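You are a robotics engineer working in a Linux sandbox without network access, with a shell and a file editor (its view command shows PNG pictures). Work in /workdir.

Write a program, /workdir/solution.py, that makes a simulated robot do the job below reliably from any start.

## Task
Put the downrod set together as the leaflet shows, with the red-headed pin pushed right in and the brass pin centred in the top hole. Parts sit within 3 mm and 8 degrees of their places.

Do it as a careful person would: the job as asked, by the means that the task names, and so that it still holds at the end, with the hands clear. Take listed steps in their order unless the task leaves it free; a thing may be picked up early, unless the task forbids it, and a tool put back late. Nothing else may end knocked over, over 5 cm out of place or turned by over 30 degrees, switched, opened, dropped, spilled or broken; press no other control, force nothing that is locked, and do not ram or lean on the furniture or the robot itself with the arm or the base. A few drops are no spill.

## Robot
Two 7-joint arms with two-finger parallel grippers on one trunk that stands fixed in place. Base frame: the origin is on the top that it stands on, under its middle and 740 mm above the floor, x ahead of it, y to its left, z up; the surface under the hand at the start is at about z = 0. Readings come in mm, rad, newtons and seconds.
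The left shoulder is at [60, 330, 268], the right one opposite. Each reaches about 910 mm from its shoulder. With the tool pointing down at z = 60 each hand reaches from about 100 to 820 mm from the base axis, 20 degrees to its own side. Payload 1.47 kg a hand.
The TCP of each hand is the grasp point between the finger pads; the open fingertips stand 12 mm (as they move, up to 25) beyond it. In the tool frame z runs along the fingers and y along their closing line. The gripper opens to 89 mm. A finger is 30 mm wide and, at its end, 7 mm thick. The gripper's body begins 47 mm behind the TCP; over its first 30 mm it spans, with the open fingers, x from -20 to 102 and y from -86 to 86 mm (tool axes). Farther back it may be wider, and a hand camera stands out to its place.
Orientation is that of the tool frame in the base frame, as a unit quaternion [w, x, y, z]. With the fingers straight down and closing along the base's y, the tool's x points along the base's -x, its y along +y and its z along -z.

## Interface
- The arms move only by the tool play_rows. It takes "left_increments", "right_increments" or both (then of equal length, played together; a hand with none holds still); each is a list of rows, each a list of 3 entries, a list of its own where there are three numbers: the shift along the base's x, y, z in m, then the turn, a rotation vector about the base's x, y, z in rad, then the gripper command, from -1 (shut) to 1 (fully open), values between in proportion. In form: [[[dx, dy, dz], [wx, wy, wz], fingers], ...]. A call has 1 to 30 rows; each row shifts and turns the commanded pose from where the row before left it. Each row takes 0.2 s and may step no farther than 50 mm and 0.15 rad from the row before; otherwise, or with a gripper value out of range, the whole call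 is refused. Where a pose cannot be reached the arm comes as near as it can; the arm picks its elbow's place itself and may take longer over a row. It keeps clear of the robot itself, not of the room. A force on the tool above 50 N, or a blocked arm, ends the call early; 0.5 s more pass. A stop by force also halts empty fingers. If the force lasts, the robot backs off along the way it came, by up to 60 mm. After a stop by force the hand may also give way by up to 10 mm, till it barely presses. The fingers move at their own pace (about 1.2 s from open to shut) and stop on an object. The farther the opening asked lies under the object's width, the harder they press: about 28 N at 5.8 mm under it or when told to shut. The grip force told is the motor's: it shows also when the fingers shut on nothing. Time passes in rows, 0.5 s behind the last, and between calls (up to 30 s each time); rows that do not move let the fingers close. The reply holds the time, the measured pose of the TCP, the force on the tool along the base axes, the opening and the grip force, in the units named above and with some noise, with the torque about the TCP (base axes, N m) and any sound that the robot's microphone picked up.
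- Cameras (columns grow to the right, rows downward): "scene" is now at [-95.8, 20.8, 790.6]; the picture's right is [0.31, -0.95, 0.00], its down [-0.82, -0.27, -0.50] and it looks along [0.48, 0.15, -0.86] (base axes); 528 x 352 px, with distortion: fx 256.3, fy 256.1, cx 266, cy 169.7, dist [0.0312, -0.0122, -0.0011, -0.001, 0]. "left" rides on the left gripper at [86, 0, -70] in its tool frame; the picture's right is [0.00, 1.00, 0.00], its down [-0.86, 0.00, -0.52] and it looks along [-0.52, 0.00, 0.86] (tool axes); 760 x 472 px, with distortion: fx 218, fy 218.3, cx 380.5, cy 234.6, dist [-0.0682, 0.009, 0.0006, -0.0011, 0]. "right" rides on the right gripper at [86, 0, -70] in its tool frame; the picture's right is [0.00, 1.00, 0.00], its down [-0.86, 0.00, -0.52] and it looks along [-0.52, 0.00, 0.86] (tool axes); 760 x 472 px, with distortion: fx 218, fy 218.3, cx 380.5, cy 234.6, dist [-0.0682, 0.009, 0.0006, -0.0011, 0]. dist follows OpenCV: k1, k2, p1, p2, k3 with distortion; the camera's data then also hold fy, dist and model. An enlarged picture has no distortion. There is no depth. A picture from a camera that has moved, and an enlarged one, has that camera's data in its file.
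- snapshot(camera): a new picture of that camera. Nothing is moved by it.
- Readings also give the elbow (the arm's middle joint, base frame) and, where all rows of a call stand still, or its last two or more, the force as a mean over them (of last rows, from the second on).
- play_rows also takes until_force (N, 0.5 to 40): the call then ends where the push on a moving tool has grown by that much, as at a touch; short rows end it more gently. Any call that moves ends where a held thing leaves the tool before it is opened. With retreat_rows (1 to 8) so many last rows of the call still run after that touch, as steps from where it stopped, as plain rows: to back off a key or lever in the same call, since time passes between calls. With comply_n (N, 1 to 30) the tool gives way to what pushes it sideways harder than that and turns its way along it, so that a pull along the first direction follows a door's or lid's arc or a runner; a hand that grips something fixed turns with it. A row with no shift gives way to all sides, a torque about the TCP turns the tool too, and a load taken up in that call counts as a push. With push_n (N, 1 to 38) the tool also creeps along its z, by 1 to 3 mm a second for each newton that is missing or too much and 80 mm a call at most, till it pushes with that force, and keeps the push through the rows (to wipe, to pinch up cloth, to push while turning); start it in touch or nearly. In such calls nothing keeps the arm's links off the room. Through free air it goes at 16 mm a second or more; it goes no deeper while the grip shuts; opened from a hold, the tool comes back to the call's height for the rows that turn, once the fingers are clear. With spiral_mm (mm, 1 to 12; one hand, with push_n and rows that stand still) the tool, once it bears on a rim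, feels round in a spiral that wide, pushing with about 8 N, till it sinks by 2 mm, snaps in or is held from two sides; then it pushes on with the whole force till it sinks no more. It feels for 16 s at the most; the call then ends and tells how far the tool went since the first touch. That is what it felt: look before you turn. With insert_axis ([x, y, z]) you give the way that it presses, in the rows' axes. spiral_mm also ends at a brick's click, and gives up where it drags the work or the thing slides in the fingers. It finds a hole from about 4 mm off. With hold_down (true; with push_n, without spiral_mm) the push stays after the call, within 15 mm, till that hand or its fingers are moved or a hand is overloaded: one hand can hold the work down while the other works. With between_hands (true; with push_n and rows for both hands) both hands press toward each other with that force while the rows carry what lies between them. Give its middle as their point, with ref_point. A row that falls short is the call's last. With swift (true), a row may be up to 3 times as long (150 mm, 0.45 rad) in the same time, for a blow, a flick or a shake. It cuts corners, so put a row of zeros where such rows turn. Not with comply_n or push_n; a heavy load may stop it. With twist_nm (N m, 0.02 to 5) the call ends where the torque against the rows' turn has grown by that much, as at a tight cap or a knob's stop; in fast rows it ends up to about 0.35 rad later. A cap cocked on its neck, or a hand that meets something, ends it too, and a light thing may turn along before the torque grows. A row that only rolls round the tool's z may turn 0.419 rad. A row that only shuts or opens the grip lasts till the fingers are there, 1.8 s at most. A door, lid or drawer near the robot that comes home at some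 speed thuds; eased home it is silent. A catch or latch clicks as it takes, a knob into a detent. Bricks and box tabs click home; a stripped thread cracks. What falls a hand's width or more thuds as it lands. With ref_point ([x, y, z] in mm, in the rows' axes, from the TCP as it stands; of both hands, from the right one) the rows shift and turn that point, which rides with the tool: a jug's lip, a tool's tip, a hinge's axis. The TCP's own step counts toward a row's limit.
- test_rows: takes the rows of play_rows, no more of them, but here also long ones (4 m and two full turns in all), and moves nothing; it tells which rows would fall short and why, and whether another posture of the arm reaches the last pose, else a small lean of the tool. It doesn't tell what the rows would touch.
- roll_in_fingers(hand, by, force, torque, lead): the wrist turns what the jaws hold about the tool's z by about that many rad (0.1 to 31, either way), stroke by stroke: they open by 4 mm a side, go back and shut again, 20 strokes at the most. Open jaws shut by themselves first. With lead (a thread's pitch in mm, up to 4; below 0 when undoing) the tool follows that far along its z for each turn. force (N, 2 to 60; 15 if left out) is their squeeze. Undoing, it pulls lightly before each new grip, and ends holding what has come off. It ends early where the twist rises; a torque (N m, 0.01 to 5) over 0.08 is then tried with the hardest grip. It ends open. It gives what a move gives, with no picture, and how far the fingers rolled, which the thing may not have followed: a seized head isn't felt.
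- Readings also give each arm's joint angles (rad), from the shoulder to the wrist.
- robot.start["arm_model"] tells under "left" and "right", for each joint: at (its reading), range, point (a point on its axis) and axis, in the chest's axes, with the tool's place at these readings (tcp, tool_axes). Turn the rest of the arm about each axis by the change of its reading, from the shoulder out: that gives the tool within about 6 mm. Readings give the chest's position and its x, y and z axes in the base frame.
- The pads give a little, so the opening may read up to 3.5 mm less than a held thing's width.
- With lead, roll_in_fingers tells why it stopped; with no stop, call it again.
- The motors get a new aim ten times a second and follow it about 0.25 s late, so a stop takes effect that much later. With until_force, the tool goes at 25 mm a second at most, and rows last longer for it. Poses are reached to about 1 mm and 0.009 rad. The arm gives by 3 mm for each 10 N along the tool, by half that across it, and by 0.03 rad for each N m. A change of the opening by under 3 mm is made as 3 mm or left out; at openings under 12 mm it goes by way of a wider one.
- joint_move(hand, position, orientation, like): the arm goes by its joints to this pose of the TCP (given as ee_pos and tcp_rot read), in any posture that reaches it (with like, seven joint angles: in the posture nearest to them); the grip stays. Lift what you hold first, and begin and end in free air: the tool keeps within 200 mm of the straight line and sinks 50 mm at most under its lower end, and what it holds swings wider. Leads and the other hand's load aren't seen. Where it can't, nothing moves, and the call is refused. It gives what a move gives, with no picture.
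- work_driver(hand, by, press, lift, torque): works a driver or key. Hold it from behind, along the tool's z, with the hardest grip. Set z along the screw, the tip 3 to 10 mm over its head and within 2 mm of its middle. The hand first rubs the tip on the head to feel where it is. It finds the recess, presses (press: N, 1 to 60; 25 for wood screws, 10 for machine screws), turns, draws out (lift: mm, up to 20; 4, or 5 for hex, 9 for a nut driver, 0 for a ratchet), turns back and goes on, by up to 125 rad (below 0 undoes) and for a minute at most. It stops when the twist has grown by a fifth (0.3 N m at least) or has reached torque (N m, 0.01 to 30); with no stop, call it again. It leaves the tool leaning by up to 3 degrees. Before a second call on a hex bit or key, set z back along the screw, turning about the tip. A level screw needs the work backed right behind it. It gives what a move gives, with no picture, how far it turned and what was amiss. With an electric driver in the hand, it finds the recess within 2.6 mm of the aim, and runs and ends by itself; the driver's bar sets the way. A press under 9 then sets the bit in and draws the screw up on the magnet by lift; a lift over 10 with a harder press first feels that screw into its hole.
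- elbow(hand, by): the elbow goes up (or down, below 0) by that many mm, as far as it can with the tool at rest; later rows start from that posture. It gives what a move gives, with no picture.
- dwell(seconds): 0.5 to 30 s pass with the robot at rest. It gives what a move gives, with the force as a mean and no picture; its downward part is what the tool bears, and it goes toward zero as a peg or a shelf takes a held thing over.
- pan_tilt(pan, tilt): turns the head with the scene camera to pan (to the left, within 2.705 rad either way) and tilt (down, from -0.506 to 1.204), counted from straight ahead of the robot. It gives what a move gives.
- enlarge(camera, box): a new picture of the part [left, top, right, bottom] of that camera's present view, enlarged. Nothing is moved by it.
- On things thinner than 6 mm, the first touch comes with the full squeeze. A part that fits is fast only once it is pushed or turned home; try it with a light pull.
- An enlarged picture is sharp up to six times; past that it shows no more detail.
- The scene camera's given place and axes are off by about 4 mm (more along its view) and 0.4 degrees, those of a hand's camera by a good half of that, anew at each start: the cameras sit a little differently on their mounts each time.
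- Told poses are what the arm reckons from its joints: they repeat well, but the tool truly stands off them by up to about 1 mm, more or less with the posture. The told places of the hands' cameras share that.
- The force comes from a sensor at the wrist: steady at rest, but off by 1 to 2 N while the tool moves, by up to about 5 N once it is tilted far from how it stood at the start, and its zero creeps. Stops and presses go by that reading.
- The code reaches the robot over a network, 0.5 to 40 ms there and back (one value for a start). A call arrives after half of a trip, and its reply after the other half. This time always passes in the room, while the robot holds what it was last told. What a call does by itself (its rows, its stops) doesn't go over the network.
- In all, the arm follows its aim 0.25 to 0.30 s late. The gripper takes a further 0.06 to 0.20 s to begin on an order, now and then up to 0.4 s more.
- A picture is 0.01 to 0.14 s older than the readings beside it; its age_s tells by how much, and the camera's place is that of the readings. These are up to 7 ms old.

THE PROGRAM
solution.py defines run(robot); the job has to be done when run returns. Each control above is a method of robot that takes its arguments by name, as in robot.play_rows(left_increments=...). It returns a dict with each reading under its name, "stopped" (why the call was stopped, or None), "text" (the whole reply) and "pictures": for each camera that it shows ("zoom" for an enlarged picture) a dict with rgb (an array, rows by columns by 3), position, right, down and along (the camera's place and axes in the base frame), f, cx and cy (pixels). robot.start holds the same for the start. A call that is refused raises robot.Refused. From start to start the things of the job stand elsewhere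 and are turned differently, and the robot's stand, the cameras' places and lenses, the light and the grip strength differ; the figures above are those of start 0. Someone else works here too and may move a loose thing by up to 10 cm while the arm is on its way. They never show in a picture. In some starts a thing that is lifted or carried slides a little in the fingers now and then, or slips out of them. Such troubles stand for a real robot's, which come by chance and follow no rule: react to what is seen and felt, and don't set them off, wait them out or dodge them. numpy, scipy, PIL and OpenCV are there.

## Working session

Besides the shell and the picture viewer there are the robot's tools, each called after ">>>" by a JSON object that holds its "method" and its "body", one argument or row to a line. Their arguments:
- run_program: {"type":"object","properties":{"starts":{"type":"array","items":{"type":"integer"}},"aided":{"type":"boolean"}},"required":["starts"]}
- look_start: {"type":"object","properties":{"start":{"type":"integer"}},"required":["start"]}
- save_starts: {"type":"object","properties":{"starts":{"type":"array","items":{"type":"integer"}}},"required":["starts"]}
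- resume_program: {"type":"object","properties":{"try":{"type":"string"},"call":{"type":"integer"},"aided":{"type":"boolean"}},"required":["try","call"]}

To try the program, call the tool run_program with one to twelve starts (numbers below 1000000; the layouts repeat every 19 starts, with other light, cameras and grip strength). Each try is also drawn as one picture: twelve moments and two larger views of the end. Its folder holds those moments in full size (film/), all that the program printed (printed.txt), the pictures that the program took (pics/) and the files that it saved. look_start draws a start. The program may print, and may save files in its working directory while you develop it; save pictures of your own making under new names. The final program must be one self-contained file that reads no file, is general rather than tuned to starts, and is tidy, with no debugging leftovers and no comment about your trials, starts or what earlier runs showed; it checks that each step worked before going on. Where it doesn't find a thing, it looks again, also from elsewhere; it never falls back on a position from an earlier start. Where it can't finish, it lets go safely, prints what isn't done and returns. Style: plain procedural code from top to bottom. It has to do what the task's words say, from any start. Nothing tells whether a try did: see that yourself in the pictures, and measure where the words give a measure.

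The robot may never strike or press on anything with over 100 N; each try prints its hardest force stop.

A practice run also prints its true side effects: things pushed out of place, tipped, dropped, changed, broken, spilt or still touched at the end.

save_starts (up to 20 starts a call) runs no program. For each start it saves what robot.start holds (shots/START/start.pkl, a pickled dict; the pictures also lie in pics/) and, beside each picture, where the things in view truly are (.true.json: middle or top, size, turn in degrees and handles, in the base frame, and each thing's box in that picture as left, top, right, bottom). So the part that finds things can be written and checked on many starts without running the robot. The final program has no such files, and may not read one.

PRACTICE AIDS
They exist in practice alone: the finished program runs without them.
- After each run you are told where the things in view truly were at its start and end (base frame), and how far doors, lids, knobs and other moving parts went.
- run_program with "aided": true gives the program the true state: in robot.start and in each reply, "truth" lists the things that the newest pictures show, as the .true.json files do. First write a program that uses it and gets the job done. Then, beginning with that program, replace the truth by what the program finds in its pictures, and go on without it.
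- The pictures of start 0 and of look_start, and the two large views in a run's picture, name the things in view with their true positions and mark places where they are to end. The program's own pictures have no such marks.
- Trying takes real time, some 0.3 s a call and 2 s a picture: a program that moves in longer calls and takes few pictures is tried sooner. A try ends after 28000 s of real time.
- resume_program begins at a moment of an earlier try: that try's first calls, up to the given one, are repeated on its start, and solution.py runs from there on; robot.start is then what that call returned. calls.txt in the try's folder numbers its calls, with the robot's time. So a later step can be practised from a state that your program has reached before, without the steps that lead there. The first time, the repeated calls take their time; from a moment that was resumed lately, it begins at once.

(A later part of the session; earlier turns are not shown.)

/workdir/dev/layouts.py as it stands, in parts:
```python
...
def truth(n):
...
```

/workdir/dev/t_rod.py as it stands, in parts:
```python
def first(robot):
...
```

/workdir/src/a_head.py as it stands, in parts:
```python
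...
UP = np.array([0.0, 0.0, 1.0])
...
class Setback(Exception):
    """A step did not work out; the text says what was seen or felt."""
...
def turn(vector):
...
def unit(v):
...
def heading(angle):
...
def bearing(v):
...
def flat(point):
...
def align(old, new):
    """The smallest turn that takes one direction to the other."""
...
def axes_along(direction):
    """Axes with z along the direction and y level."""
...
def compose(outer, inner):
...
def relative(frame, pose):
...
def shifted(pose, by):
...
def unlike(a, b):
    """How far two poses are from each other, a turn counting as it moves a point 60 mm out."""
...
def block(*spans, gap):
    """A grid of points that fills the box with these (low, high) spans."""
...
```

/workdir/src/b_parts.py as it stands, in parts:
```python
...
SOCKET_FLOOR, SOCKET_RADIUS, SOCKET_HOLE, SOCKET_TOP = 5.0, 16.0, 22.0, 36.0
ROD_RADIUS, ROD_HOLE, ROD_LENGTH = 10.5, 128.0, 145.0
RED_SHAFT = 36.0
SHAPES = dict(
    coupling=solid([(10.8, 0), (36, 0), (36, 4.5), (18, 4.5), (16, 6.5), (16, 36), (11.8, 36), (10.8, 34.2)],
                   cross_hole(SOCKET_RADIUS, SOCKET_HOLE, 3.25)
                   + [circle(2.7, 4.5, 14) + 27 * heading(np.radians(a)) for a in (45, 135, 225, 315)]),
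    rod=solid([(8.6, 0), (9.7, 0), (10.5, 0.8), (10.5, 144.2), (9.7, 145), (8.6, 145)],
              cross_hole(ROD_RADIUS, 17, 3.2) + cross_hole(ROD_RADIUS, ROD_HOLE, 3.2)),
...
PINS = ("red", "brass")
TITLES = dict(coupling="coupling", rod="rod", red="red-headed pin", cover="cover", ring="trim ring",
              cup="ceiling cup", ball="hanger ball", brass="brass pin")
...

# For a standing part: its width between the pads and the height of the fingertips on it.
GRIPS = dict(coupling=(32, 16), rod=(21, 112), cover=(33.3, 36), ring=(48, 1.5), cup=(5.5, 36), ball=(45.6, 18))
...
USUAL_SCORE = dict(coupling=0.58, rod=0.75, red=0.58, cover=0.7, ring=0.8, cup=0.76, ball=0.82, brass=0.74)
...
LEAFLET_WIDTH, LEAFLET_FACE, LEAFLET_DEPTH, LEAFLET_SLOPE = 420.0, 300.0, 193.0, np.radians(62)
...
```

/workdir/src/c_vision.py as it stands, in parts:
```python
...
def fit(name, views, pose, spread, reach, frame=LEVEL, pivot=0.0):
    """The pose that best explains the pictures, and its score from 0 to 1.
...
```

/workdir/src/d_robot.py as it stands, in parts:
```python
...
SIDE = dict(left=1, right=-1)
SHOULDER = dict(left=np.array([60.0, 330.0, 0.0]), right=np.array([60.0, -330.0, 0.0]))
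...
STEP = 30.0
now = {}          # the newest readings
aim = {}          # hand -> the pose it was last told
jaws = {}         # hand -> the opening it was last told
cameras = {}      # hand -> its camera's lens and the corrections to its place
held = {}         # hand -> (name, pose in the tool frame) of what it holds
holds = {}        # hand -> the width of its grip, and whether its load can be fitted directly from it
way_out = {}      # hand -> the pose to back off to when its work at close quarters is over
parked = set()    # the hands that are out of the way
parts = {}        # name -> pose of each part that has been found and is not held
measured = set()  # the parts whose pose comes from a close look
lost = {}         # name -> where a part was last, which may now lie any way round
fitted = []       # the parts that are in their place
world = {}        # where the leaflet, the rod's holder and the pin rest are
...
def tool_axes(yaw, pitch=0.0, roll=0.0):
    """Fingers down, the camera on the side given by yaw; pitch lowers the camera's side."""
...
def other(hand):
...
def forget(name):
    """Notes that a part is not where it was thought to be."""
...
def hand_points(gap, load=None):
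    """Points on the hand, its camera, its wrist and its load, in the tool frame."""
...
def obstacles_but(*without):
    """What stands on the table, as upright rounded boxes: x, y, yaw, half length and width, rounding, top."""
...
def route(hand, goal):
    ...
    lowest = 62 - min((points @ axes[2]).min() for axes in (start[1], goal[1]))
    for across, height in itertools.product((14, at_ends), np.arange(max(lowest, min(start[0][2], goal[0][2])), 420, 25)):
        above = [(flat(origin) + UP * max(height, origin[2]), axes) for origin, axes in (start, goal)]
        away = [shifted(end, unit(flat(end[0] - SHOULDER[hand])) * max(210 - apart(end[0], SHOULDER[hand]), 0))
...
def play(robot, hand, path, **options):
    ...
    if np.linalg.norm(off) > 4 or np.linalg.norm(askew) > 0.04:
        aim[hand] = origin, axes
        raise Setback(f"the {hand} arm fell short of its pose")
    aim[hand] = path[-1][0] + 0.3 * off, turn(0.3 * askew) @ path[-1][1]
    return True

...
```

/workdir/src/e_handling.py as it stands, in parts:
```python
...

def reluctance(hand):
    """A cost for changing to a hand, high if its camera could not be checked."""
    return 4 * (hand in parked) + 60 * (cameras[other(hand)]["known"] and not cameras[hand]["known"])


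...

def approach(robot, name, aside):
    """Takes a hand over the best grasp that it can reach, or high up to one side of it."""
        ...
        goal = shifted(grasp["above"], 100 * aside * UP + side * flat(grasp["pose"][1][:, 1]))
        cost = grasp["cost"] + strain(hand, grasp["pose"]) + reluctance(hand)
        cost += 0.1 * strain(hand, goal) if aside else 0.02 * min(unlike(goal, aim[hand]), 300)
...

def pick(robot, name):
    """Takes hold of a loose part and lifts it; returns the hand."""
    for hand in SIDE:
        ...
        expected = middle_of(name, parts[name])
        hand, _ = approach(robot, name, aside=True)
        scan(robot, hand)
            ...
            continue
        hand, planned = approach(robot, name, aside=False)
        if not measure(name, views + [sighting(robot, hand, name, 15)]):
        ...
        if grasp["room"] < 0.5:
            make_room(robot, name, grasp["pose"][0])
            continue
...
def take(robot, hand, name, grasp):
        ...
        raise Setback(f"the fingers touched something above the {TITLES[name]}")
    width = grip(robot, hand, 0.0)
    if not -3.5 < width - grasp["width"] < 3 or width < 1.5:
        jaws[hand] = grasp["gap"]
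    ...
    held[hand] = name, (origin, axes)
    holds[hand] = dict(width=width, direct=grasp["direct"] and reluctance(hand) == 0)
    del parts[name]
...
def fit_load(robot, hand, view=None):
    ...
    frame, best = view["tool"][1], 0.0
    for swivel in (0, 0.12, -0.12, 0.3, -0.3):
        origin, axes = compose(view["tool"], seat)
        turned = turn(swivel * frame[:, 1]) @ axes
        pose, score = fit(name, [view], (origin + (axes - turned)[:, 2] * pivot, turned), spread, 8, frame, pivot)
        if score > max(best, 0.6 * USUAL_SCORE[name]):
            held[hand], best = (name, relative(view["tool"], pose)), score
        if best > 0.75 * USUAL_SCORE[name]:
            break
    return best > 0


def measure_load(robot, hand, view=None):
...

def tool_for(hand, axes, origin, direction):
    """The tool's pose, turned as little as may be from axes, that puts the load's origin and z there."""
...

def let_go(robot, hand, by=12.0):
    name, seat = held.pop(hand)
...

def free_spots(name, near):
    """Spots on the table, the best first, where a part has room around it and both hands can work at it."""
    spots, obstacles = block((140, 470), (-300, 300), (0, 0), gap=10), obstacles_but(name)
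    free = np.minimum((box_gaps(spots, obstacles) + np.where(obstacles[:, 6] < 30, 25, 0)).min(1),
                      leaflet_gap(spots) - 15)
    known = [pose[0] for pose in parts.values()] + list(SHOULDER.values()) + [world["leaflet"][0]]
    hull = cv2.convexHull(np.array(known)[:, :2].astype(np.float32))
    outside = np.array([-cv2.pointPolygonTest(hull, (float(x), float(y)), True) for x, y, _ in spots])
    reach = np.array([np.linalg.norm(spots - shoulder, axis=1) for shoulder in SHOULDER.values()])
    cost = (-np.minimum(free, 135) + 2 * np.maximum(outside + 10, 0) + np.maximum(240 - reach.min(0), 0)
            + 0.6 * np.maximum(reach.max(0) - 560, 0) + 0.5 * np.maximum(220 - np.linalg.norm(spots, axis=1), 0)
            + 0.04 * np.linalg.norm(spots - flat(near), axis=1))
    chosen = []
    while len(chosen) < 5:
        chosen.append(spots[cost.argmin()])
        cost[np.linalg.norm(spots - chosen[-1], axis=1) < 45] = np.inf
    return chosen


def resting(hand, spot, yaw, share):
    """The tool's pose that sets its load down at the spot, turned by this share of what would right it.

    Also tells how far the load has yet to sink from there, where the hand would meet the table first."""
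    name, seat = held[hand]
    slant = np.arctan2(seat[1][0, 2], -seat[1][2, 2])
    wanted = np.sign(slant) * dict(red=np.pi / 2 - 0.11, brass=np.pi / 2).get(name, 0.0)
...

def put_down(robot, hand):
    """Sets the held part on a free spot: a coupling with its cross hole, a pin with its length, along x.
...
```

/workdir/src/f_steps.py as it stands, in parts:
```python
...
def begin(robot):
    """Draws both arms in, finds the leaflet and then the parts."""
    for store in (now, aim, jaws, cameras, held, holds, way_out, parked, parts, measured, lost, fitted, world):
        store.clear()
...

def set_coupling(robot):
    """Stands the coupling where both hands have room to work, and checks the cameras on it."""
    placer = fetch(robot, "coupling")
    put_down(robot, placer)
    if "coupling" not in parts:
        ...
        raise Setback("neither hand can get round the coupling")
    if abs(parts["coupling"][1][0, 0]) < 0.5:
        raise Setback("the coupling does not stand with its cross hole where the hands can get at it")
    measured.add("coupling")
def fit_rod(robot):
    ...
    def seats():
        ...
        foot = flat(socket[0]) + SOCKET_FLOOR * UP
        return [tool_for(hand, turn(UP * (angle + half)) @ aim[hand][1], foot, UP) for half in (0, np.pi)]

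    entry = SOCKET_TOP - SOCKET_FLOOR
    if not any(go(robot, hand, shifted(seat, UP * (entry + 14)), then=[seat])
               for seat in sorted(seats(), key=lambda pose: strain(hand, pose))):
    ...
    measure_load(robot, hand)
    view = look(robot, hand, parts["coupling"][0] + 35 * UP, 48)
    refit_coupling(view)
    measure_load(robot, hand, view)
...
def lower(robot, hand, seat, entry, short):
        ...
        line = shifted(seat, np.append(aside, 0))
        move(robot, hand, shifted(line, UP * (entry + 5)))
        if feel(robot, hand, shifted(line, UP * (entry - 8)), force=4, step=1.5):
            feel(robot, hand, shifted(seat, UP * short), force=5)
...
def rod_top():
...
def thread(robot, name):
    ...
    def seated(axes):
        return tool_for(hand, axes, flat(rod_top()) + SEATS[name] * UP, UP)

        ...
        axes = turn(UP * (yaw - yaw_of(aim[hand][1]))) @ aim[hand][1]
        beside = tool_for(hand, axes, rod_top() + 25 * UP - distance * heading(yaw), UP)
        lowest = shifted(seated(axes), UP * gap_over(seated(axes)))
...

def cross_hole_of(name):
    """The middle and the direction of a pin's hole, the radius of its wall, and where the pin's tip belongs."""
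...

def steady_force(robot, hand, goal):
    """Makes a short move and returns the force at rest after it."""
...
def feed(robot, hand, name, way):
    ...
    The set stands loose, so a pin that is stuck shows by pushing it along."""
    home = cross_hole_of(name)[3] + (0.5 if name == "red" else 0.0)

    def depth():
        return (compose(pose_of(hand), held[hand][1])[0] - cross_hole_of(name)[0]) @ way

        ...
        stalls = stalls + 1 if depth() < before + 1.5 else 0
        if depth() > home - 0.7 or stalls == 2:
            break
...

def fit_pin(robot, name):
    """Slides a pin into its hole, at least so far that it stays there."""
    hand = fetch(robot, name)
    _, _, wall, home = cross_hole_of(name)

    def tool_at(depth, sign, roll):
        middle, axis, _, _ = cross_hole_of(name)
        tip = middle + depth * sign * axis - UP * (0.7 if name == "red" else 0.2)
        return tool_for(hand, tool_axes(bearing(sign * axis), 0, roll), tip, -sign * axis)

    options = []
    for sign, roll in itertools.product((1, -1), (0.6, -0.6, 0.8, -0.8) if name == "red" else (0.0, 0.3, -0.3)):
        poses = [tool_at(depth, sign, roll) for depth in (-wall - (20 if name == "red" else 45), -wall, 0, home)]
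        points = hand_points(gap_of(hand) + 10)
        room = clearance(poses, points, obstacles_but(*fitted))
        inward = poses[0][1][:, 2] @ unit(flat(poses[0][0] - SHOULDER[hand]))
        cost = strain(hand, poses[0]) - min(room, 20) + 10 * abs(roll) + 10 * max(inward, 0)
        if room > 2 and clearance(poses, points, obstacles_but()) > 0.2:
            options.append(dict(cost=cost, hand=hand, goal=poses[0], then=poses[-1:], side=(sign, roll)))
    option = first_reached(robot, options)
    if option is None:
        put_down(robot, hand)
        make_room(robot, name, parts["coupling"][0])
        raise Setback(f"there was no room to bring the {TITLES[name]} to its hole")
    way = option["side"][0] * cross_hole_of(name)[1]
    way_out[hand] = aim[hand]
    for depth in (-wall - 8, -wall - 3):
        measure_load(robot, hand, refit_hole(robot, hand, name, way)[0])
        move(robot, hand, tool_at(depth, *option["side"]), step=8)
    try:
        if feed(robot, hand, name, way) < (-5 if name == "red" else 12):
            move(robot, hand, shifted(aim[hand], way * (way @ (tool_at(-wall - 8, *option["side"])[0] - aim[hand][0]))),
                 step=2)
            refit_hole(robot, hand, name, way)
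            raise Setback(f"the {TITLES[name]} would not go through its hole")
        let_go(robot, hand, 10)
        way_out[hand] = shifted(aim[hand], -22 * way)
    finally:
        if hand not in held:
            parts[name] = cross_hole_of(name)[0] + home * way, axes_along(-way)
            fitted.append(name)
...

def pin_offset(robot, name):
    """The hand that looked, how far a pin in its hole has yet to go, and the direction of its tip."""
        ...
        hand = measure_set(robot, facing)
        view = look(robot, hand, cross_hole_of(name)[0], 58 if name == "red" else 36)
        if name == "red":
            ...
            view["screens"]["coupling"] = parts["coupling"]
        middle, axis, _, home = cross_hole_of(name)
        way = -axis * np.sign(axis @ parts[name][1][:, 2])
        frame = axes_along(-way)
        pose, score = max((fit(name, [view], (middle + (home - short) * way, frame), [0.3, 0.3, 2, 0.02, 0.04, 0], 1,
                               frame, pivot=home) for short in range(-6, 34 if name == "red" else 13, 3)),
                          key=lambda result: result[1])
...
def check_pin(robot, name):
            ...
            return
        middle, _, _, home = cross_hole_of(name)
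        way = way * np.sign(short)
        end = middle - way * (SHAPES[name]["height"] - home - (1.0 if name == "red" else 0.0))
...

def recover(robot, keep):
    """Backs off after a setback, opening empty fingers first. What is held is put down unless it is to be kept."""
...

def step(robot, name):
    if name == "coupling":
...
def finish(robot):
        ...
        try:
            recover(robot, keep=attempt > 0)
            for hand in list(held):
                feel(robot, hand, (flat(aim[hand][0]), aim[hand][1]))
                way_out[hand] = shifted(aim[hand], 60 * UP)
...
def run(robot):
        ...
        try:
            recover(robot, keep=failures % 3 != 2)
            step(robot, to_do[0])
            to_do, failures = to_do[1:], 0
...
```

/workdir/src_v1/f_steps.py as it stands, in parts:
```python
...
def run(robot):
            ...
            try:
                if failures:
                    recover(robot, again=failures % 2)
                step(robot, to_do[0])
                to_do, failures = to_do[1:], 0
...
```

```bash
cd /workdir && cat > dev/feeds.py <<'EOF'
import sys,re,glob,numpy as np
# feeds.py run pin : force along / up per step of each feed
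for d in sorted(glob.glob(f'runs/{sys.argv[1]}_start*'),key=lambda d:int(d.split('start')[1])):
    cur=None; feeds=[]
    for l in open(d+'/log.txt'):
        if '== STEP' in l: cur=l.split()[-1]
        m=re.search(r'step \[(.*?)\] at \[(.*?)\] F \[(.*?)\]',l)
        if m and cur==sys.argv[2]:
            s,p,f=[np.array(g.split(),float) for g in m.groups()]
            if not s.any(): feeds.append([])
            if feeds: feeds[-1].append((s,p,f))
        if 'SETBACK' in l and cur==sys.argv[2] and feeds: feeds[-1].append(l.split('SETBACK')[1].strip())
    for F in feeds:
        txt=[x for x in F if isinstance(x,str)]; F=[x for x in F if not isinstance(x,str)]
        if len(F)<2: continue
        w=F[1][0]*[1,1,0]; w/=max(np.linalg.norm(w),1e-9); side=np.cross([0,0,1],w); f0=F[0][2]
        print(d[-8:],len(F),txt)
        for nm,v in (('  back',-w),('  side',side),('  up  ',np.array([0,0,1]))): print(nm,' '.join(f'{10*(f-f0)@v:3.0f}' for s,p,f in F[1:36]))
EOF
python3 dev/feeds.py 022 brass; python3 dev/feeds.py 022 red
```

```text
2_start0 22 ['the brass pin would not go through its hole']
  back  -1  -1   0   2   3  17   1  -0   0   0  -1  -1  -2   1   0  11  10   5  12   9   7
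  side  -0  -1   0   1   1  -1   0   1   2   1   2   1   0   1   1   1   1   1   2   1   2
  up     0   0   4   8  10  12   1   0   3   6   1   1   3   3   2  12  14   6  10  12  12
2_start0 22 []
  back   0   0   1   3   5   2   1   0   1   1  -1   0  -1   0   0   2   1  -1  -2  -2   0
  side   0  -1  -1  -1  -1  -0  -1  -1  -2  -2  -2  -2  -2  -3  -2  -1  -2  -3  -0   1  -2
  up     0  -1  -1   4   6   0  -1   1   3   5  -1   1   2   3   2   3   1   1   1   2   2
2_start2 25 []
  back  -1  -1  -1   1   2   3   0  -1  -1   2   1  -0  -0  -2  -1  -2  -0   0   1  -1  -0  -2  -2  -2
  side  -1  -2  -2  -1   0  -1  -2  -2  -2  -1  -4  -3  -1  -2  -1  -2  -3  -3  -3  -1  -1  -3  -2  -2
  up    -1  -0  -0   6   7   7   1   1   2   1   2   4   4   4   3   4   3   4   3   3   4   4   3   3
2_start3 18 ['the brass pin slipped out of the fingers']
  back  -2  -2   2   5  10  12  20  -2  -1  -2  -0   1  -0   7  12  11   1
  side  -2  -2  -0  -2  -3  -3  -1  -1  -1   2  -1  -1  -1   1   0  -0   0
  up    -2  -1   1   7   5   7   9  -2  -4  -1  -2  -1   0  10  26  26   2
2_start5 23 []
  back   0   0  -1   0  -0  -1  -1   0   0   2   2  -1  -0  -1  -0   0   2   0   0  -1   0   0
  side   0  -0   0   2   2   1   1  -0   2   2   2   2   2   2   2   2   0  -0  -0  -0  -2  -1
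  up    -1   1  -0   0   2   2   3   6  -0   1   2   1   1   3   2   1   1   0  -0   0   3   2
2_start6 23 []
  back   1   1   2   2   2   3   1   2   0   1   1   2   3   2  -0   3   1   0   1   2   1   2
  side   0   1   1   0   1   1   1  -0   1  -1  -0  -0  -0  -1   1   1   1   1   1   0  -1  -2
  up     2   1   2   2   2   1   2   6   5   5   4   4   6   4   4   6   3   3   3   4   4   1
2_start7 16 ['the brass pin slipped out of the fingers']
  back   0  -0   1   3   7   3   1   2   3   5   9  26  24  21  11
  side   0  -0  -0  -1   1   2   1   1   0   1   0  -1  -2  -3  -0
  up    -1  -0   1   4   9   2  -1  -0   2   4   8  16  20  20   4
2_start8 9 ['the brass pin slipped out of the fingers', 'the brass pin is not in its hole', 'cannot find the brass pin', 'cannot find the brass pin']
  back  -0  -0  -1   4   3   0  -1  -2
  side   1   1  -2  -1  -2  -1  -2   0
  up     0  -0   1   6   7   1   0   2
_start10 22 []
  back   1   1  -2   3   4   2  -1  -1  -1  -2  -2  -3  -2  -1   1   0  -1  -1  -1  -2   0
  side  -1  -2  -3  -3  -3  -1  -1  -1  -3  -2  -2  -1  -0  -0  -1  -2  -2  -1  -2  -2  -2
  up    -2  -2   0   6   8   2   1   0  -1   0   2   2   0   2   1   1  -1  -2  -2  -1  -1
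2_start0 25 []
  back   0   1   1   0  -0   1   1   1   0   2   1   1   1   1   3   3   3   1   3   3   4   4   4   4
  side  -1  -1  -1  -2  -0  -1  -4  -3   7   1  -0   1   1   1  -1  -3  -3  -2  -1  -2  -3  -2  -4  -3
  up     0  -0   1  -1   1   1  -0   0   2   3   3   2   2   1   1   1   1   3   2   2   2   1   1   0
2_start2 27 []
  back   1   2   2  -2   0   1   3  -2  -0   4   3   1   1  -1   1  -0  -2  -2  -3  -1  -2  -2  -3  -3   6  13
  side  -0   1   3   3   4   3   2  -1   3   3   2  -0  -1   1   3   1   3   2  -1   1   3   5   4   2   3   3
  up     2  -1  -1  -2  -2  -0  -2  -6   2   1   1  -1  -2  -1 -10  -4  -0  -0   3   0   1   3   3   1  -0   0
2_start3 37 []
  back   1   0   5   6  -1   0   0   1   1   0   1   2  -0   0   1  -1  -1  -1   0   4  10  13   8  14   9  10  12  10  14  13  13  10  14  13  10
  side   1   1   3   3   1   2   1   7   4   1   2   2   1   1   1  -1  -0  -0  -0  -1  -0   0   2   1   0   0   1   1   1   2   2   1   1   1   1
  up     0  -1  -7 -12  -9  -1  -1   0  -2  -1   3   3   2   3   2   3   3   3   3   3   2   1   2   1   1   1   1   1   0   1   0   0   0   0   0
2_start5 26 []
  back   0   1   1   2   2   2   2   1   2   2   4   2   2   3   3   2   4   2   2   1   2   3   2   3  16
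  side  -0  -0  -1   1  -1   0   2   0  -1  -1  -1   0   0   0  -1   0   0  -0   0   0  -1   0   1   0   0
  up    -2  -1  -2   2  -1   0   1   3   2   2   1   2   3   3   2   3   1   1  -0  -0   1   1   3   2   0
2_start6 28 []
  back   1   0   1   1   1   0  -0   0  -1   1   1   1   2   3   0   0  -1   1  -1  -0   1   5   2   0  -0  15  14
  side   1   0   1  -2   0   2  -1   0   0   1  -0   1  -0  -1   1   3   2   1   2   1  -3  -9  -1   6   3   1   1
  up     0   0  -0   0   2   2   1   2   2   2   4   5   5   4   3   4   4   4   5   4   6   4   3   1  -1   4   3
2_start7 32 []
  back  -0  -1  -0  10  -1  -2   0   1  -0   0   1   0   1   2   2   3   2   2   2   4   4  13   8  10   8  10   5  15  14  13  16
  side  -0  -0  -0  -3  -3  -0  -4  -1   0   0  -1  -0  -1  -1   0  -0   1   1   0  -0   1   1   2   1   2   2   2   1   2   1  -1
  up     1   1   1  -3   0   1   2   1   1   2   0   2   3   6   6   7   6   7   6   6   5   3   4   4   6   5   6   5   5   5   5
2_start8 32 []
  back   1   0  -0   2   2   4   2   2   0   1   0   1  -0  -0   1   1   1   1   1   2  -0   1   1   3   7  10  14  14  12  11  14
  side   0   1   3   2   2   0  -1   1   1   0  -1   1  -1   1   1   2   2   1   1   1  -9  -1   0   0  -0   1   1   2   3   3   2
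  up    -1  -1   1  -1  -2 -18  -4   0   0  -1  -1  -2  -0  -1  -1   1   2   2   1   1   3   1   2   2   1   2   1   4   4   3   2
_start10 10 ['the red-headed pin would not go through its hole']
  back   2   4  10   7   7   7   8   4   8
  side  -2  -3  -2   0  -0  -1   2   1  -1
  up     3  -1  -7  -9  -8  -8  -4  -6  -4
_start10 32 []
  back  -4  -1   2   5   5   0  -4  -3  -3  -1  -3  -5  -5  -3  -2  -1  -1  -2  -2   1   0   7   7  14   3  11   2   6  11  10  11
  side   1   5   2   1   2   2   5   1   1   1   0  -0  -1   1   2   3   2   1   4   3   3  -0   3   0   2   4   1   0  -2  -2   1
  up     1  -1 -19 -11  -9  -6   1   0  -0   3   1  -1  -2   1   2   5   2   4   5   5   2   3   3   2   2   3   3   4   2   2   2
_start10 3 []
  back   5   4
  side  -1  -3
  up     2   2
```

```bash
cd /workdir && cat > dev/sub.py <<'EOF'
def sub(path, old, new, count=1):
    path='/workdir/src/'+path
    s=open(path).read()
    assert s.count(old)>=1, (path, old)
    s=s.replace(old,new,count); open(path,'w').write(s)
def between(path, first, last, new):
    """replace from first up to (not including) last"""
    path='/workdir/src/'+path
    s=open(path).read(); i=s.index(first); j=s.index(last,i) if last else len(s)
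    open(path,'w').write(s[:i]+new+s[j:])
EOF
PYTHONPATH=dev python3 - <<'EOF'
from sub import *
D,E,F='d_robot.py','e_handling.py','f_steps.py'
sub(D,'''        aim[hand] = origin, axes
        raise Setback(f"the {hand} arm fell short of its pose")''','''        aim[hand] = origin, axes
        if np.linalg.norm(now[hand + "_force"]) > 8:
            way_out.setdefault(hand, shifted(aim[hand], 20 * UP))
        raise Setback(f"the {hand} arm fell short of its pose")''')
sub(D,'''    for across, height in itertools.product((14, at_ends), np.arange(max(lowest, min(start[0][2], goal[0][2])), 420, 25)):
''','''    heights = np.arange(max(lowest, min(start[0][2], goal[0][2])), 420, 25)
    for across, height in itertools.product((28, 14, at_ends) if hand in held else (14, at_ends), heights):
''')
sub(E,'''def reluctance(hand):
    """A cost for changing to a hand, high if its camera could not be checked."""
    return 4 * (hand in parked) + 60 * (cameras[other(hand)]["known"] and not cameras[hand]["known"])
''','''def reluctance(hand, hands=SIDE):
    """A cost for changing to a hand, high if it is not among these or if its camera could not be checked."""
    unchecked = cameras[other(hand)]["known"] and not cameras[hand]["known"]
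    return 4 * (hand in parked) + 60 * (unchecked or hand not in hands)
''')
sub(E,'def approach(robot, name, aside):','def approach(robot, name, hands, aside):')
sub(E,'strain(hand, grasp["pose"]) + reluctance(hand)','strain(hand, grasp["pose"]) + reluctance(hand, hands)')
sub(E,'''def pick(robot, name):
    """Takes hold of a loose part and lifts it; returns the hand."""''','''def pick(robot, name, hands=SIDE):
    """Takes hold of a loose part, if possible with one of these hands, and lifts it; returns the hand."""''')
sub(E,'approach(robot, name, aside=True)','approach(robot, name, hands, aside=True)')
sub(E,'approach(robot, name, aside=False)','approach(robot, name, hands, aside=False)')
sub(E,'make_room(robot, name, grasp["pose"][0])','make_room(robot, name, [grasp["pose"]], hand_points(grasp["gap"]))')
sub(E,'''    width = grip(robot, hand, 0.0)
''','''    if name in PINS and grasp["width"] < 10:
        feel(robot, hand, shifted(grasp["pose"], -2.5 * UP), force=2.5, step=0.5)
    width = grip(robot, hand, 0.0)
''')
sub(E,'direct=grasp["direct"] and reluctance(hand) == 0)','direct=grasp["direct"])')
between(E,'    for swivel in (0, 0.12','    return best > 0','''    origin, axes = compose(view["tool"], seat)
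    for swivel, slide in itertools.product((0, 0.12, -0.12, 0.3, -0.3), (0,) if name in PINS else (0, 10, 20)):
        turned = turn(swivel * frame[:, 1]) @ axes
        guess = origin + (axes - turned)[:, 2] * pivot + slide * frame[:, 2], turned
        pose, score = fit(name, [view], guess, spread, 8, frame, pivot)
        if score > max(best, 0.6 * USUAL_SCORE[name]):
            held[hand], best = (name, relative(view["tool"], pose)), score
        if best > 0.82 * USUAL_SCORE[name]:
            break
''')
between(E,'def tool_for','def let_go','''def tool_for(seat, axes, origin, direction):
    """The tool's pose, turned as little as may be from axes, that puts its load's origin and z there."""
    axes = align(axes @ seat[1][:, 2], direction) @ axes
    return origin - axes @ seat[0], axes


''')
between(E,'def free_spots','def resting','''def free_spots(name, near):
    """Spots on the table, with their costs, where a part has room around it and both hands can work at it."""
    spots, obstacles = block((140, 470), (-300, 300), (0, 0), gap=10), obstacles_but(name)
    if "coupling" in measured and "red" not in fitted:
        origin, axes = parts["coupling"]
        obstacles = np.vstack([obstacles, (*origin[:2], bearing(axes[:, 0]), 100, 30, 0, SOCKET_TOP)])
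    free = np.minimum((box_gaps(spots, obstacles) + np.where(obstacles[:, 6] < 30, 25, 0)).min(1),
                      leaflet_gap(spots) - 15)
    origin, axes = world["leaflet"]
    on_table = [pose[0] for pose in parts.values()] + list(SHOULDER.values())
    on_table += [origin + side * axes[:, 1] * LEAFLET_WIDTH / 2 for side in (1, -1)]
    hull = cv2.convexHull(np.array(on_table)[:, :2].astype(np.float32))
    outside = np.array([-cv2.pointPolygonTest(hull, (float(x), float(y)), True) for x, y, _ in spots])
    reach = np.array([np.linalg.norm(spots - shoulder, axis=1) for shoulder in SHOULDER.values()])
    cost = (-np.minimum(free, 135) + 2 * np.maximum(outside + 10, 0) + np.maximum(240 - reach.min(0), 0)
            + 0.6 * np.maximum(reach.max(0) - 560, 0) + 0.5 * np.maximum(220 - np.linalg.norm(spots, axis=1), 0)
            + 0.04 * np.linalg.norm(spots - flat(near), axis=1))
    chosen = []
    while len(chosen) < 10:
        chosen.append((spots[cost.argmin()], cost.min()))
        cost[np.linalg.norm(spots - chosen[-1][0], axis=1) < 40] = np.inf
    return chosen


''')
between(E,'def put_down',None,'''def put_down(robot, hand, rating=None):
    """Sets the held part on a free spot; one that had fallen over as near to upright as the table allows.

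    rating tells a further cost for a spot and a bearing of the part's x; pins are laid along the base's x."""
    fit_load(robot, hand)
    name, seat = held[hand]
    along = bearing((tool_axes(0) @ seat[1])[:, 2 if name in PINS else 0])
    options = []
    for (spot, cramped), angle in itertools.product(free_spots(name, aim[hand][0]), np.arange(12) * np.pi / 12):
        rated = 0.6 * cramped + (rating(spot, angle) if rating else 0)
        for way, share in itertools.product((angle, angle + np.pi), (1, 0.85, 0.7, 0.55, 0.4)):
            goal, sink = resting(hand, spot, way - along, share)
            askew = dict(brass=abs(np.sin(way)), red=abs(way - np.pi)).get(name, 0)
            cost = rated + strain(hand, goal) + 25 * askew + (300 if name == "rod" else 60) * (1 - share) + sink
            options.append(dict(hand=hand, goal=shifted(goal, 55 * UP), then=[goal], plan=(spot, way - along, share),
                                cost=cost if sink < 14 else np.inf))
    option = first_reached(robot, options)
    if option is None:
        raise Setback(f"there is no place to put the {TITLES[name]}")
    fit_load(robot, hand)
    goal, sink = resting(hand, *option["plan"])
    way_out[hand] = shifted(goal, 60 * UP)
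    move(robot, hand, shifted(goal, 50 * UP))
    if not feel(robot, hand, goal, force=4) and aim[hand][0][2] > goal[0][2] + 5:
        raise Setback(f"the {TITLES[name]} met something above the table")
    let_go(robot, hand, 10)
    back_off(robot, hand)
    if option["plan"][2] < 1 or sink > 3.5:
        forget(name)


def make_room(robot, name, poses, points):
    """Moves the loose part that is most in the way of a hand in these poses, at work on the named part."""
    loose = [rival for rival in parts if rival not in fitted + [name]]
    rooms = [clearance(poses, points, np.array(boxes_of(rival, parts[rival]))) for rival in loose]
    if min(rooms, default=30) > 8 or world.get("clearing"):
        raise Setback(f"there is no room to work with the {TITLES[name]}")
    world["clearing"] = True
    try:
        put_down(robot, pick(robot, loose[np.argmin(rooms)]))
    finally:
        world["clearing"] = False


def fetch(robot, name, hands=SIDE):
    """Gets the part into one of these hands, held so that it can be fitted; returns that hand."""
    for _ in range(7):
        for hand in list(held):
            if held[hand][0] == name and holds[hand]["direct"] and reluctance(hand, hands) < 60:
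                return hand
            put_down(robot, hand)
        pick(robot, name, hands)
    raise Setback(f"could not get the right hold of the {TITLES[name]}")
''')
sub(F,'''    placer = fetch(robot, "coupling")
    put_down(robot, placer)''','''    placer = fetch(robot, "coupling")
    put_down(robot, placer, awkwardness)''')
sub(F,'''    if abs(parts["coupling"][1][0, 0]) < 0.5:
        raise Setback("the coupling does not stand with its cross hole where the hands can get at it")''','''    if awkwardness(flat(parts["coupling"][0]), bearing(parts["coupling"][1][:, 0])) == np.inf:
        raise Setback("the coupling does not stand with its cross hole where the hands can get at it")''')
sub(F,'''def set_coupling(robot):''','''def tool_at(name, seat, hole, depth, side):
    """The tool's pose that holds a pin's tip this far past the middle of a hole, from one end and at one roll."""
    way = side[0] * hole[1]
    tip = hole[0] + depth * way + UP * PIN_HOLES[name]["aim"]
    return tool_for(seat, tool_axes(bearing(way), 0, side[1]), tip, -way)


def lanes(name, seat, hole):
    """The ways in which a hand can bring a pin to a hole, with their poses, their room and their cost.

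    Only loose parts may stand in them."""
    wall, home, points = PIN_HOLES[name]["wall"], PIN_HOLES[name]["home"], hand_points(23 if name == "red" else 16)
    fixed, loose = obstacles_but(*parts), obstacles_but(name, "coupling", "rod", *fitted)
    found = []
    for side in itertools.product((1, -1), PIN_HOLES[name]["rolls"]):
        poses = [tool_at(name, seat, hole, depth, side) for depth in (-wall - PIN_HOLES[name]["lead"], -wall, home)]
        if clearance(poses, points, fixed) > 4:
            room = clearance(poses, points, loose)
            for hand in SIDE:
                inward = poses[0][1][:, 2] @ unit(flat(poses[0][0] - SHOULDER[hand]))
                cost = strain(hand, poses[0]) + 10 * abs(side[1]) + 10 * max(inward, 0)
                cost += 20 - np.clip(room, 0, 20) + 25 * (room < 4)
                found.append(dict(hand=hand, side=side, poses=poses, points=points, room=room, cost=cost))
    return [lane for lane in found if lane["cost"] < np.inf and reluctance(lane["hand"]) < 60]


def awkwardness(spot, angle):
    """A cost for building the set at this spot with its holes at this bearing: how well the pins can get in."""
    total = 0.0
    for name, hole in PIN_HOLES.items():
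        ways = lanes(name, hole["hold"], (spot + hole["height"] * UP, heading(angle)))
        best = sorted(min([lane["cost"] for lane in ways if lane["hand"] == hand], default=np.inf) for hand in SIDE)
        total += best[0] + 0.4 * min(best[1], 80)
    return total


def set_coupling(robot):''')
sub(F,'tool_for(hand, turn(UP * (angle + half))','tool_for(held[hand][1], turn(UP * (angle + half))')
sub(F,'shifted(seat, UP * (entry + 14)), then','shifted(seat, UP * (entry + 32)), then')
sub(F,'''    view = look(robot, hand, parts["coupling"][0] + 35 * UP, 48)
''','''    feel(robot, hand, shifted(min(seats(), key=lambda pose: unlike(pose, aim[hand])), UP * (entry + 12)), force=4)
    view = look(robot, hand, parts["coupling"][0] + 35 * UP, 48)
''')
sub(F,'''        move(robot, hand, shifted(line, UP * (entry + 5)))
''','''        feel(robot, hand, shifted(line, UP * (entry + 5)), force=4)
''')
sub(F,'return tool_for(hand, axes, flat(rod_top())','return tool_for(held[hand][1], axes, flat(rod_top())')
sub(F,'beside = tool_for(hand, axes,','beside = tool_for(held[hand][1], axes,')
between(F,'def cross_hole_of','def steady_force','''def hole_of(name):
    """The middle and the direction of a pin's hole."""
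    origin, axes = parts["coupling" if name == "red" else "rod"]
    return flat(origin) + PIN_HOLES[name]["height"] * UP, axes[:, 0]


def refit_hole(robot, hand, name, way):
    """Looks at a pin's hole and the held pin together, and measures the hole again; returns the view."""
    view = look(robot, hand, hole_of(name)[0] - (PIN_HOLES[name]["wall"] + 8) * way, 46 if name == "red" else 38)
    if name == "red":
        refit_coupling(view)
    else:
        refit_rod(view, 0)
    return view


''')
sub(F,'home = cross_hole_of(name)[3] + (0.5','home = PIN_HOLES[name]["home"] + (0.5')
sub(F,'- cross_hole_of(name)[0]) @ way','- hole_of(name)[0]) @ way')
sub(F,'''        if depth() > home - 0.7 or stalls == 2:''','''        if depth() > home - 0.7 or stalls >= (2 if depth() > home - 4 else 3):''')
between(F,'def fit_pin','def pin_offset','''def fit_pin(robot, name):
    """Slides a pin into its hole, at least so far that it stays there."""
    wall, home = PIN_HOLES[name]["wall"], PIN_HOLES[name]["home"]
    ways = [lane for lane in lanes(name, PIN_HOLES[name]["hold"], hole_of(name)) if lane["hand"] not in baulked]
    if not ways:
        baulked.clear()
        raise Setback(f"no hand can bring the {TITLES[name]} to its hole")
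    best = min(ways, key=lambda lane: lane["cost"])
    if best["room"] < 4:
        for hand in list(held):
            put_down(robot, hand)
        make_room(robot, name, best["poses"], best["points"])
        raise Setback(f"a part had to be moved out of the way of the {TITLES[name]}")
    hand = fetch(robot, name, {lane["hand"] for lane in ways if lane["room"] >= 4})
    option = first_reached(robot, [dict(lane, goal=shifted(lane["poses"][0], 50 * UP * (name == "red")),
                                        then=lane["poses"])
                                   for lane in lanes(name, held[hand][1], hole_of(name))
                                   if lane["hand"] == hand and lane["room"] > 2
                                   and clearance(lane["poses"], lane["points"], obstacles_but()) > 0.2])
    if option is None:
        baulked.add(hand)
        raise Setback(f"the {hand} hand cannot bring the {TITLES[name]} to its hole")
    way, way_out[hand] = option["side"][0] * hole_of(name)[1], aim[hand]
    if not feel(robot, hand, option["poses"][0], force=4):
        raise Setback(f"something stands in the way of the {TITLES[name]}")
    way_out[hand] = aim[hand]

    def tool(depth):
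        return tool_at(name, held[hand][1], hole_of(name), depth, option["side"])

    for depth in (-wall - 8, -wall - 3):
        measure_load(robot, hand, refit_hole(robot, hand, name, way))
        move(robot, hand, tool(depth), step=8)
    try:
        if feed(robot, hand, name, way) < (-5 if name == "red" else 12):
            move(robot, hand, shifted(aim[hand], way * (way @ (tool(-wall - 8)[0] - aim[hand][0]))), step=2)
            refit_hole(robot, hand, name, way)
            raise Setback(f"the {TITLES[name]} would not go through its hole")
        let_go(robot, hand, 10)
        way_out[hand] = shifted(aim[hand], -22 * way)
    finally:
        if hand not in held:
            parts[name] = hole_of(name)[0] + home * way, axes_along(-way)
            fitted.append(name)
    back_off(robot, hand)
    baulked.clear()


''')
sub(F,'''        view = look(robot, hand, cross_hole_of(name)[0], 58 if name == "red" else 36)''','''        view = look(robot, hand, hole_of(name)[0], 58 if name == "red" else 42)''')
sub(F,'''        middle, axis, _, home = cross_hole_of(name)
''','''        (middle, axis), home = hole_of(name), PIN_HOLES[name]["home"]
''')
sub(F,'range(-6, 34 if name == "red" else 13, 3))','range(-6, 34, 3))')
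sub(F,'''        middle, _, _, home = cross_hole_of(name)
''','''        middle, home = hole_of(name)[0], PIN_HOLES[name]["home"]
''')
between(F,'def recover','def step','''def retreat(robot):
    """Backs off after a setback, opening empty fingers first."""
    for hand in list(way_out):
        grip(robot, hand, jaws[hand])
        back_off(robot, hand)


def recover(robot, keep):
    """Backs off, looks round and finds what is lost. What is held is put down unless it is to be kept."""
    retreat(robot)
    for hand in set(SIDE) - parked:
        if go(robot, hand, (flat(aim[hand][0]) + UP * max(aim[hand][0][2], 280), aim[hand][1])):
            scan(robot, hand)
    search(robot, set(lost))
    for hand in [] if keep else list(held):
        put_down(robot, hand)


''')
sub(F,'''            recover(robot, keep=attempt > 0)
            for hand in list(held):
''','''            retreat(robot)
            for hand in list(held) if attempt == 0 else []:
                put_down(robot, hand)
            for hand in list(held):
''')
sub(F,'''            recover(robot, keep=failures % 3 != 2)
''','''            if failures:
                recover(robot, keep=failures % 3 != 2)
''')
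sub(F,'(now, aim, jaws, cameras, held, holds, way_out, parked, parts, measured, lost, fitted, world)','(now, aim, jaws, cameras, held, holds, way_out, parked, baulked, parts, measured, lost, fitted, world)')
sub(D,'''parts = {}  ''','''baulked = set()   # the hands that could not bring the pin now at hand to its hole
parts = {}  ''')
sub('b_parts.py','''# For a standing part: its width''','''# A pin's hole: its height, the radius of its wall and how far past its middle the pin's tip belongs.
# The pin, in about this hold, starts lead before the wall and aim over the hole, with the hand at one of these rolls.
PIN_HOLES = dict(
    red=dict(height=SOCKET_HOLE, wall=SOCKET_RADIUS, home=RED_SHAFT - SOCKET_RADIUS, lead=20, aim=-1.0,
             hold=(np.array([54, 0, 20.5]), turn([0, -np.pi / 2, 0])), rolls=(0.6, -0.6, 0.8, -0.8)),
    brass=dict(height=SOCKET_FLOOR + ROD_HOLE, wall=ROD_RADIUS, home=SHAPES["brass"]["height"] / 2, lead=45, aim=0.4,
               hold=(np.array([49, 0, 22.5]), turn([0, -np.pi / 2, 0])), rolls=(0.0, 0.3, -0.3)),
)

# For a standing part: its width''')
EOF
grep -n "cross_hole_of" src/*.py; dev/build.sh; cat > dev/t_place.py <<'EOF'
import sys,time; sys.path[:0]=['/workdir','/workdir/dev']
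import numpy as np, solution as S
from layouts import truth
for n in range(19):
    T=truth(n)
    S.parts.clear(); S.world.clear()
    for h in S.SIDE: S.cameras[h]=dict(known=False)
    for k,t in T.items():
        c=np.array(t['centre'],float); a=np.radians(t['yaw'])
        if k=='leaflet':
            a+=np.pi/2; S.world['leaflet']=(S.flat(c)-70*S.heading(a),S.turn(S.UP*a))
        elif k in S.PINS: ax=S.axes_along(S.heading(a)); S.parts[k]=(c-ax[:,2]*S.SHAPES[k]['height']/2,ax)
        elif k in S.SHAPES: S.parts[k]=(S.flat(c),S.LEVEL)
    if 'rod' in S.parts:
        S.world['holder']=S.parts['rod'][0]; ax=S.world['leaflet'][1]
        S.world['rest']=(S.world['holder']+ax@[-80,-380,0],ax)
    near=S.parts.pop('coupling')[0]; t0=time.time()
    R=sorted((0.6*c+S.awkwardness(s,a),c,S.awkwardness(s,a),tuple(s[:2]),round(np.degrees(a))) for s,c in S.free_spots('coupling',near) for a in np.arange(12)*np.pi/12)
    print(n,f'{(time.time()-t0)/2:.1f}s',[(round(r[1]),round(r[2]),[int(x) for x in r[3]],r[4]) for r in R[:3]])
EOF
python3 dev/t_place.py
```

```text
1941 solution.py
0 2.4s [(-120, 10, [220, -110], 120), (-119, 11, [230, -150], 120), (-120, 12, [220, -110], 135)]
1 2.0s [(-121, 11, [240, -170], 105), (-121, 12, [240, -170], 120), (-121, 12, [240, -170], 90)]
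2 2.1s [(-126, 10, [190, -120], 105), (-126, 11, [190, -120], 90), (-126, 12, [190, -120], 120)]
3 2.2s [(-124, 10, [220, -70], 105), (-123, 10, [220, -110], 120), (-123, 11, [220, -110], 105)]
4 2.3s [(-102, 13, [220, 120], 15), (-102, 15, [220, 120], 0), (-102, 15, [220, 120], 60)]
5 2.4s [(-95, 15, [260, 80], 120), (-95, 18, [260, 80], 15), (-81, 13, [400, 70], 150)]
6 2.3s [(-117, 11, [240, -130], 120), (-118, 13, [380, -150], 0), (-118, 13, [380, -150], 30)]
7 2.3s [(-132, 10, [190, 120], 75), (-132, 11, [190, 120], 90), (-132, 12, [190, 120], 60)]
8 2.0s [(-121, 10, [300, -90], 120), (-120, 10, [260, -120], 120), (-120, 10, [260, -120], 105)]
9 2.2s [(-98, 14, [360, 130], 135), (-100, 16, [140, -110], 90), (-98, 16, [360, 130], 165)]
10 2.1s [(-134, 10, [250, 90], 75), (-134, 10, [250, 90], 60), (-132, 10, [210, 70], 75)]
11 2.3s [(-88, 13, [300, -160], 105), (-84, 13, [370, -50], 45), (-88, 15, [300, -160], 90)]
12 2.3s [(-101, 15, [380, 10], 90), (-101, 18, [380, 10], 75), (-101, 19, [380, 10], 30)]
13 2.3s [(-120, 12, [380, -100], 135), (-120, 12, [380, -100], 120), (-120, 13, [380, -100], 150)]
14 2.3s [(-129, 10, [280, -80], 120), (-129, 10, [320, -80], 120), (-128, 10, [310, -120], 120)]
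15 2.5s [(-119, 10, [310, -150], 120), (-119, 11, [310, -150], 105), (-119, 12, [310, -150], 90)]
16 2.6s [(-133, 11, [350, 140], 60), (-133, 12, [350, 140], 45), (-133, 12, [350, 140], 90)]
17 2.4s [(-105, 12, [370, -30], 135), (-105, 12, [370, -30], 60), (-105, 12, [370, -30], 75)]
18 2.3s [(-116, 12, [370, -10], 120), (-116, 12, [370, -10], 30), (-116, 12, [370, -10], 105)]
```

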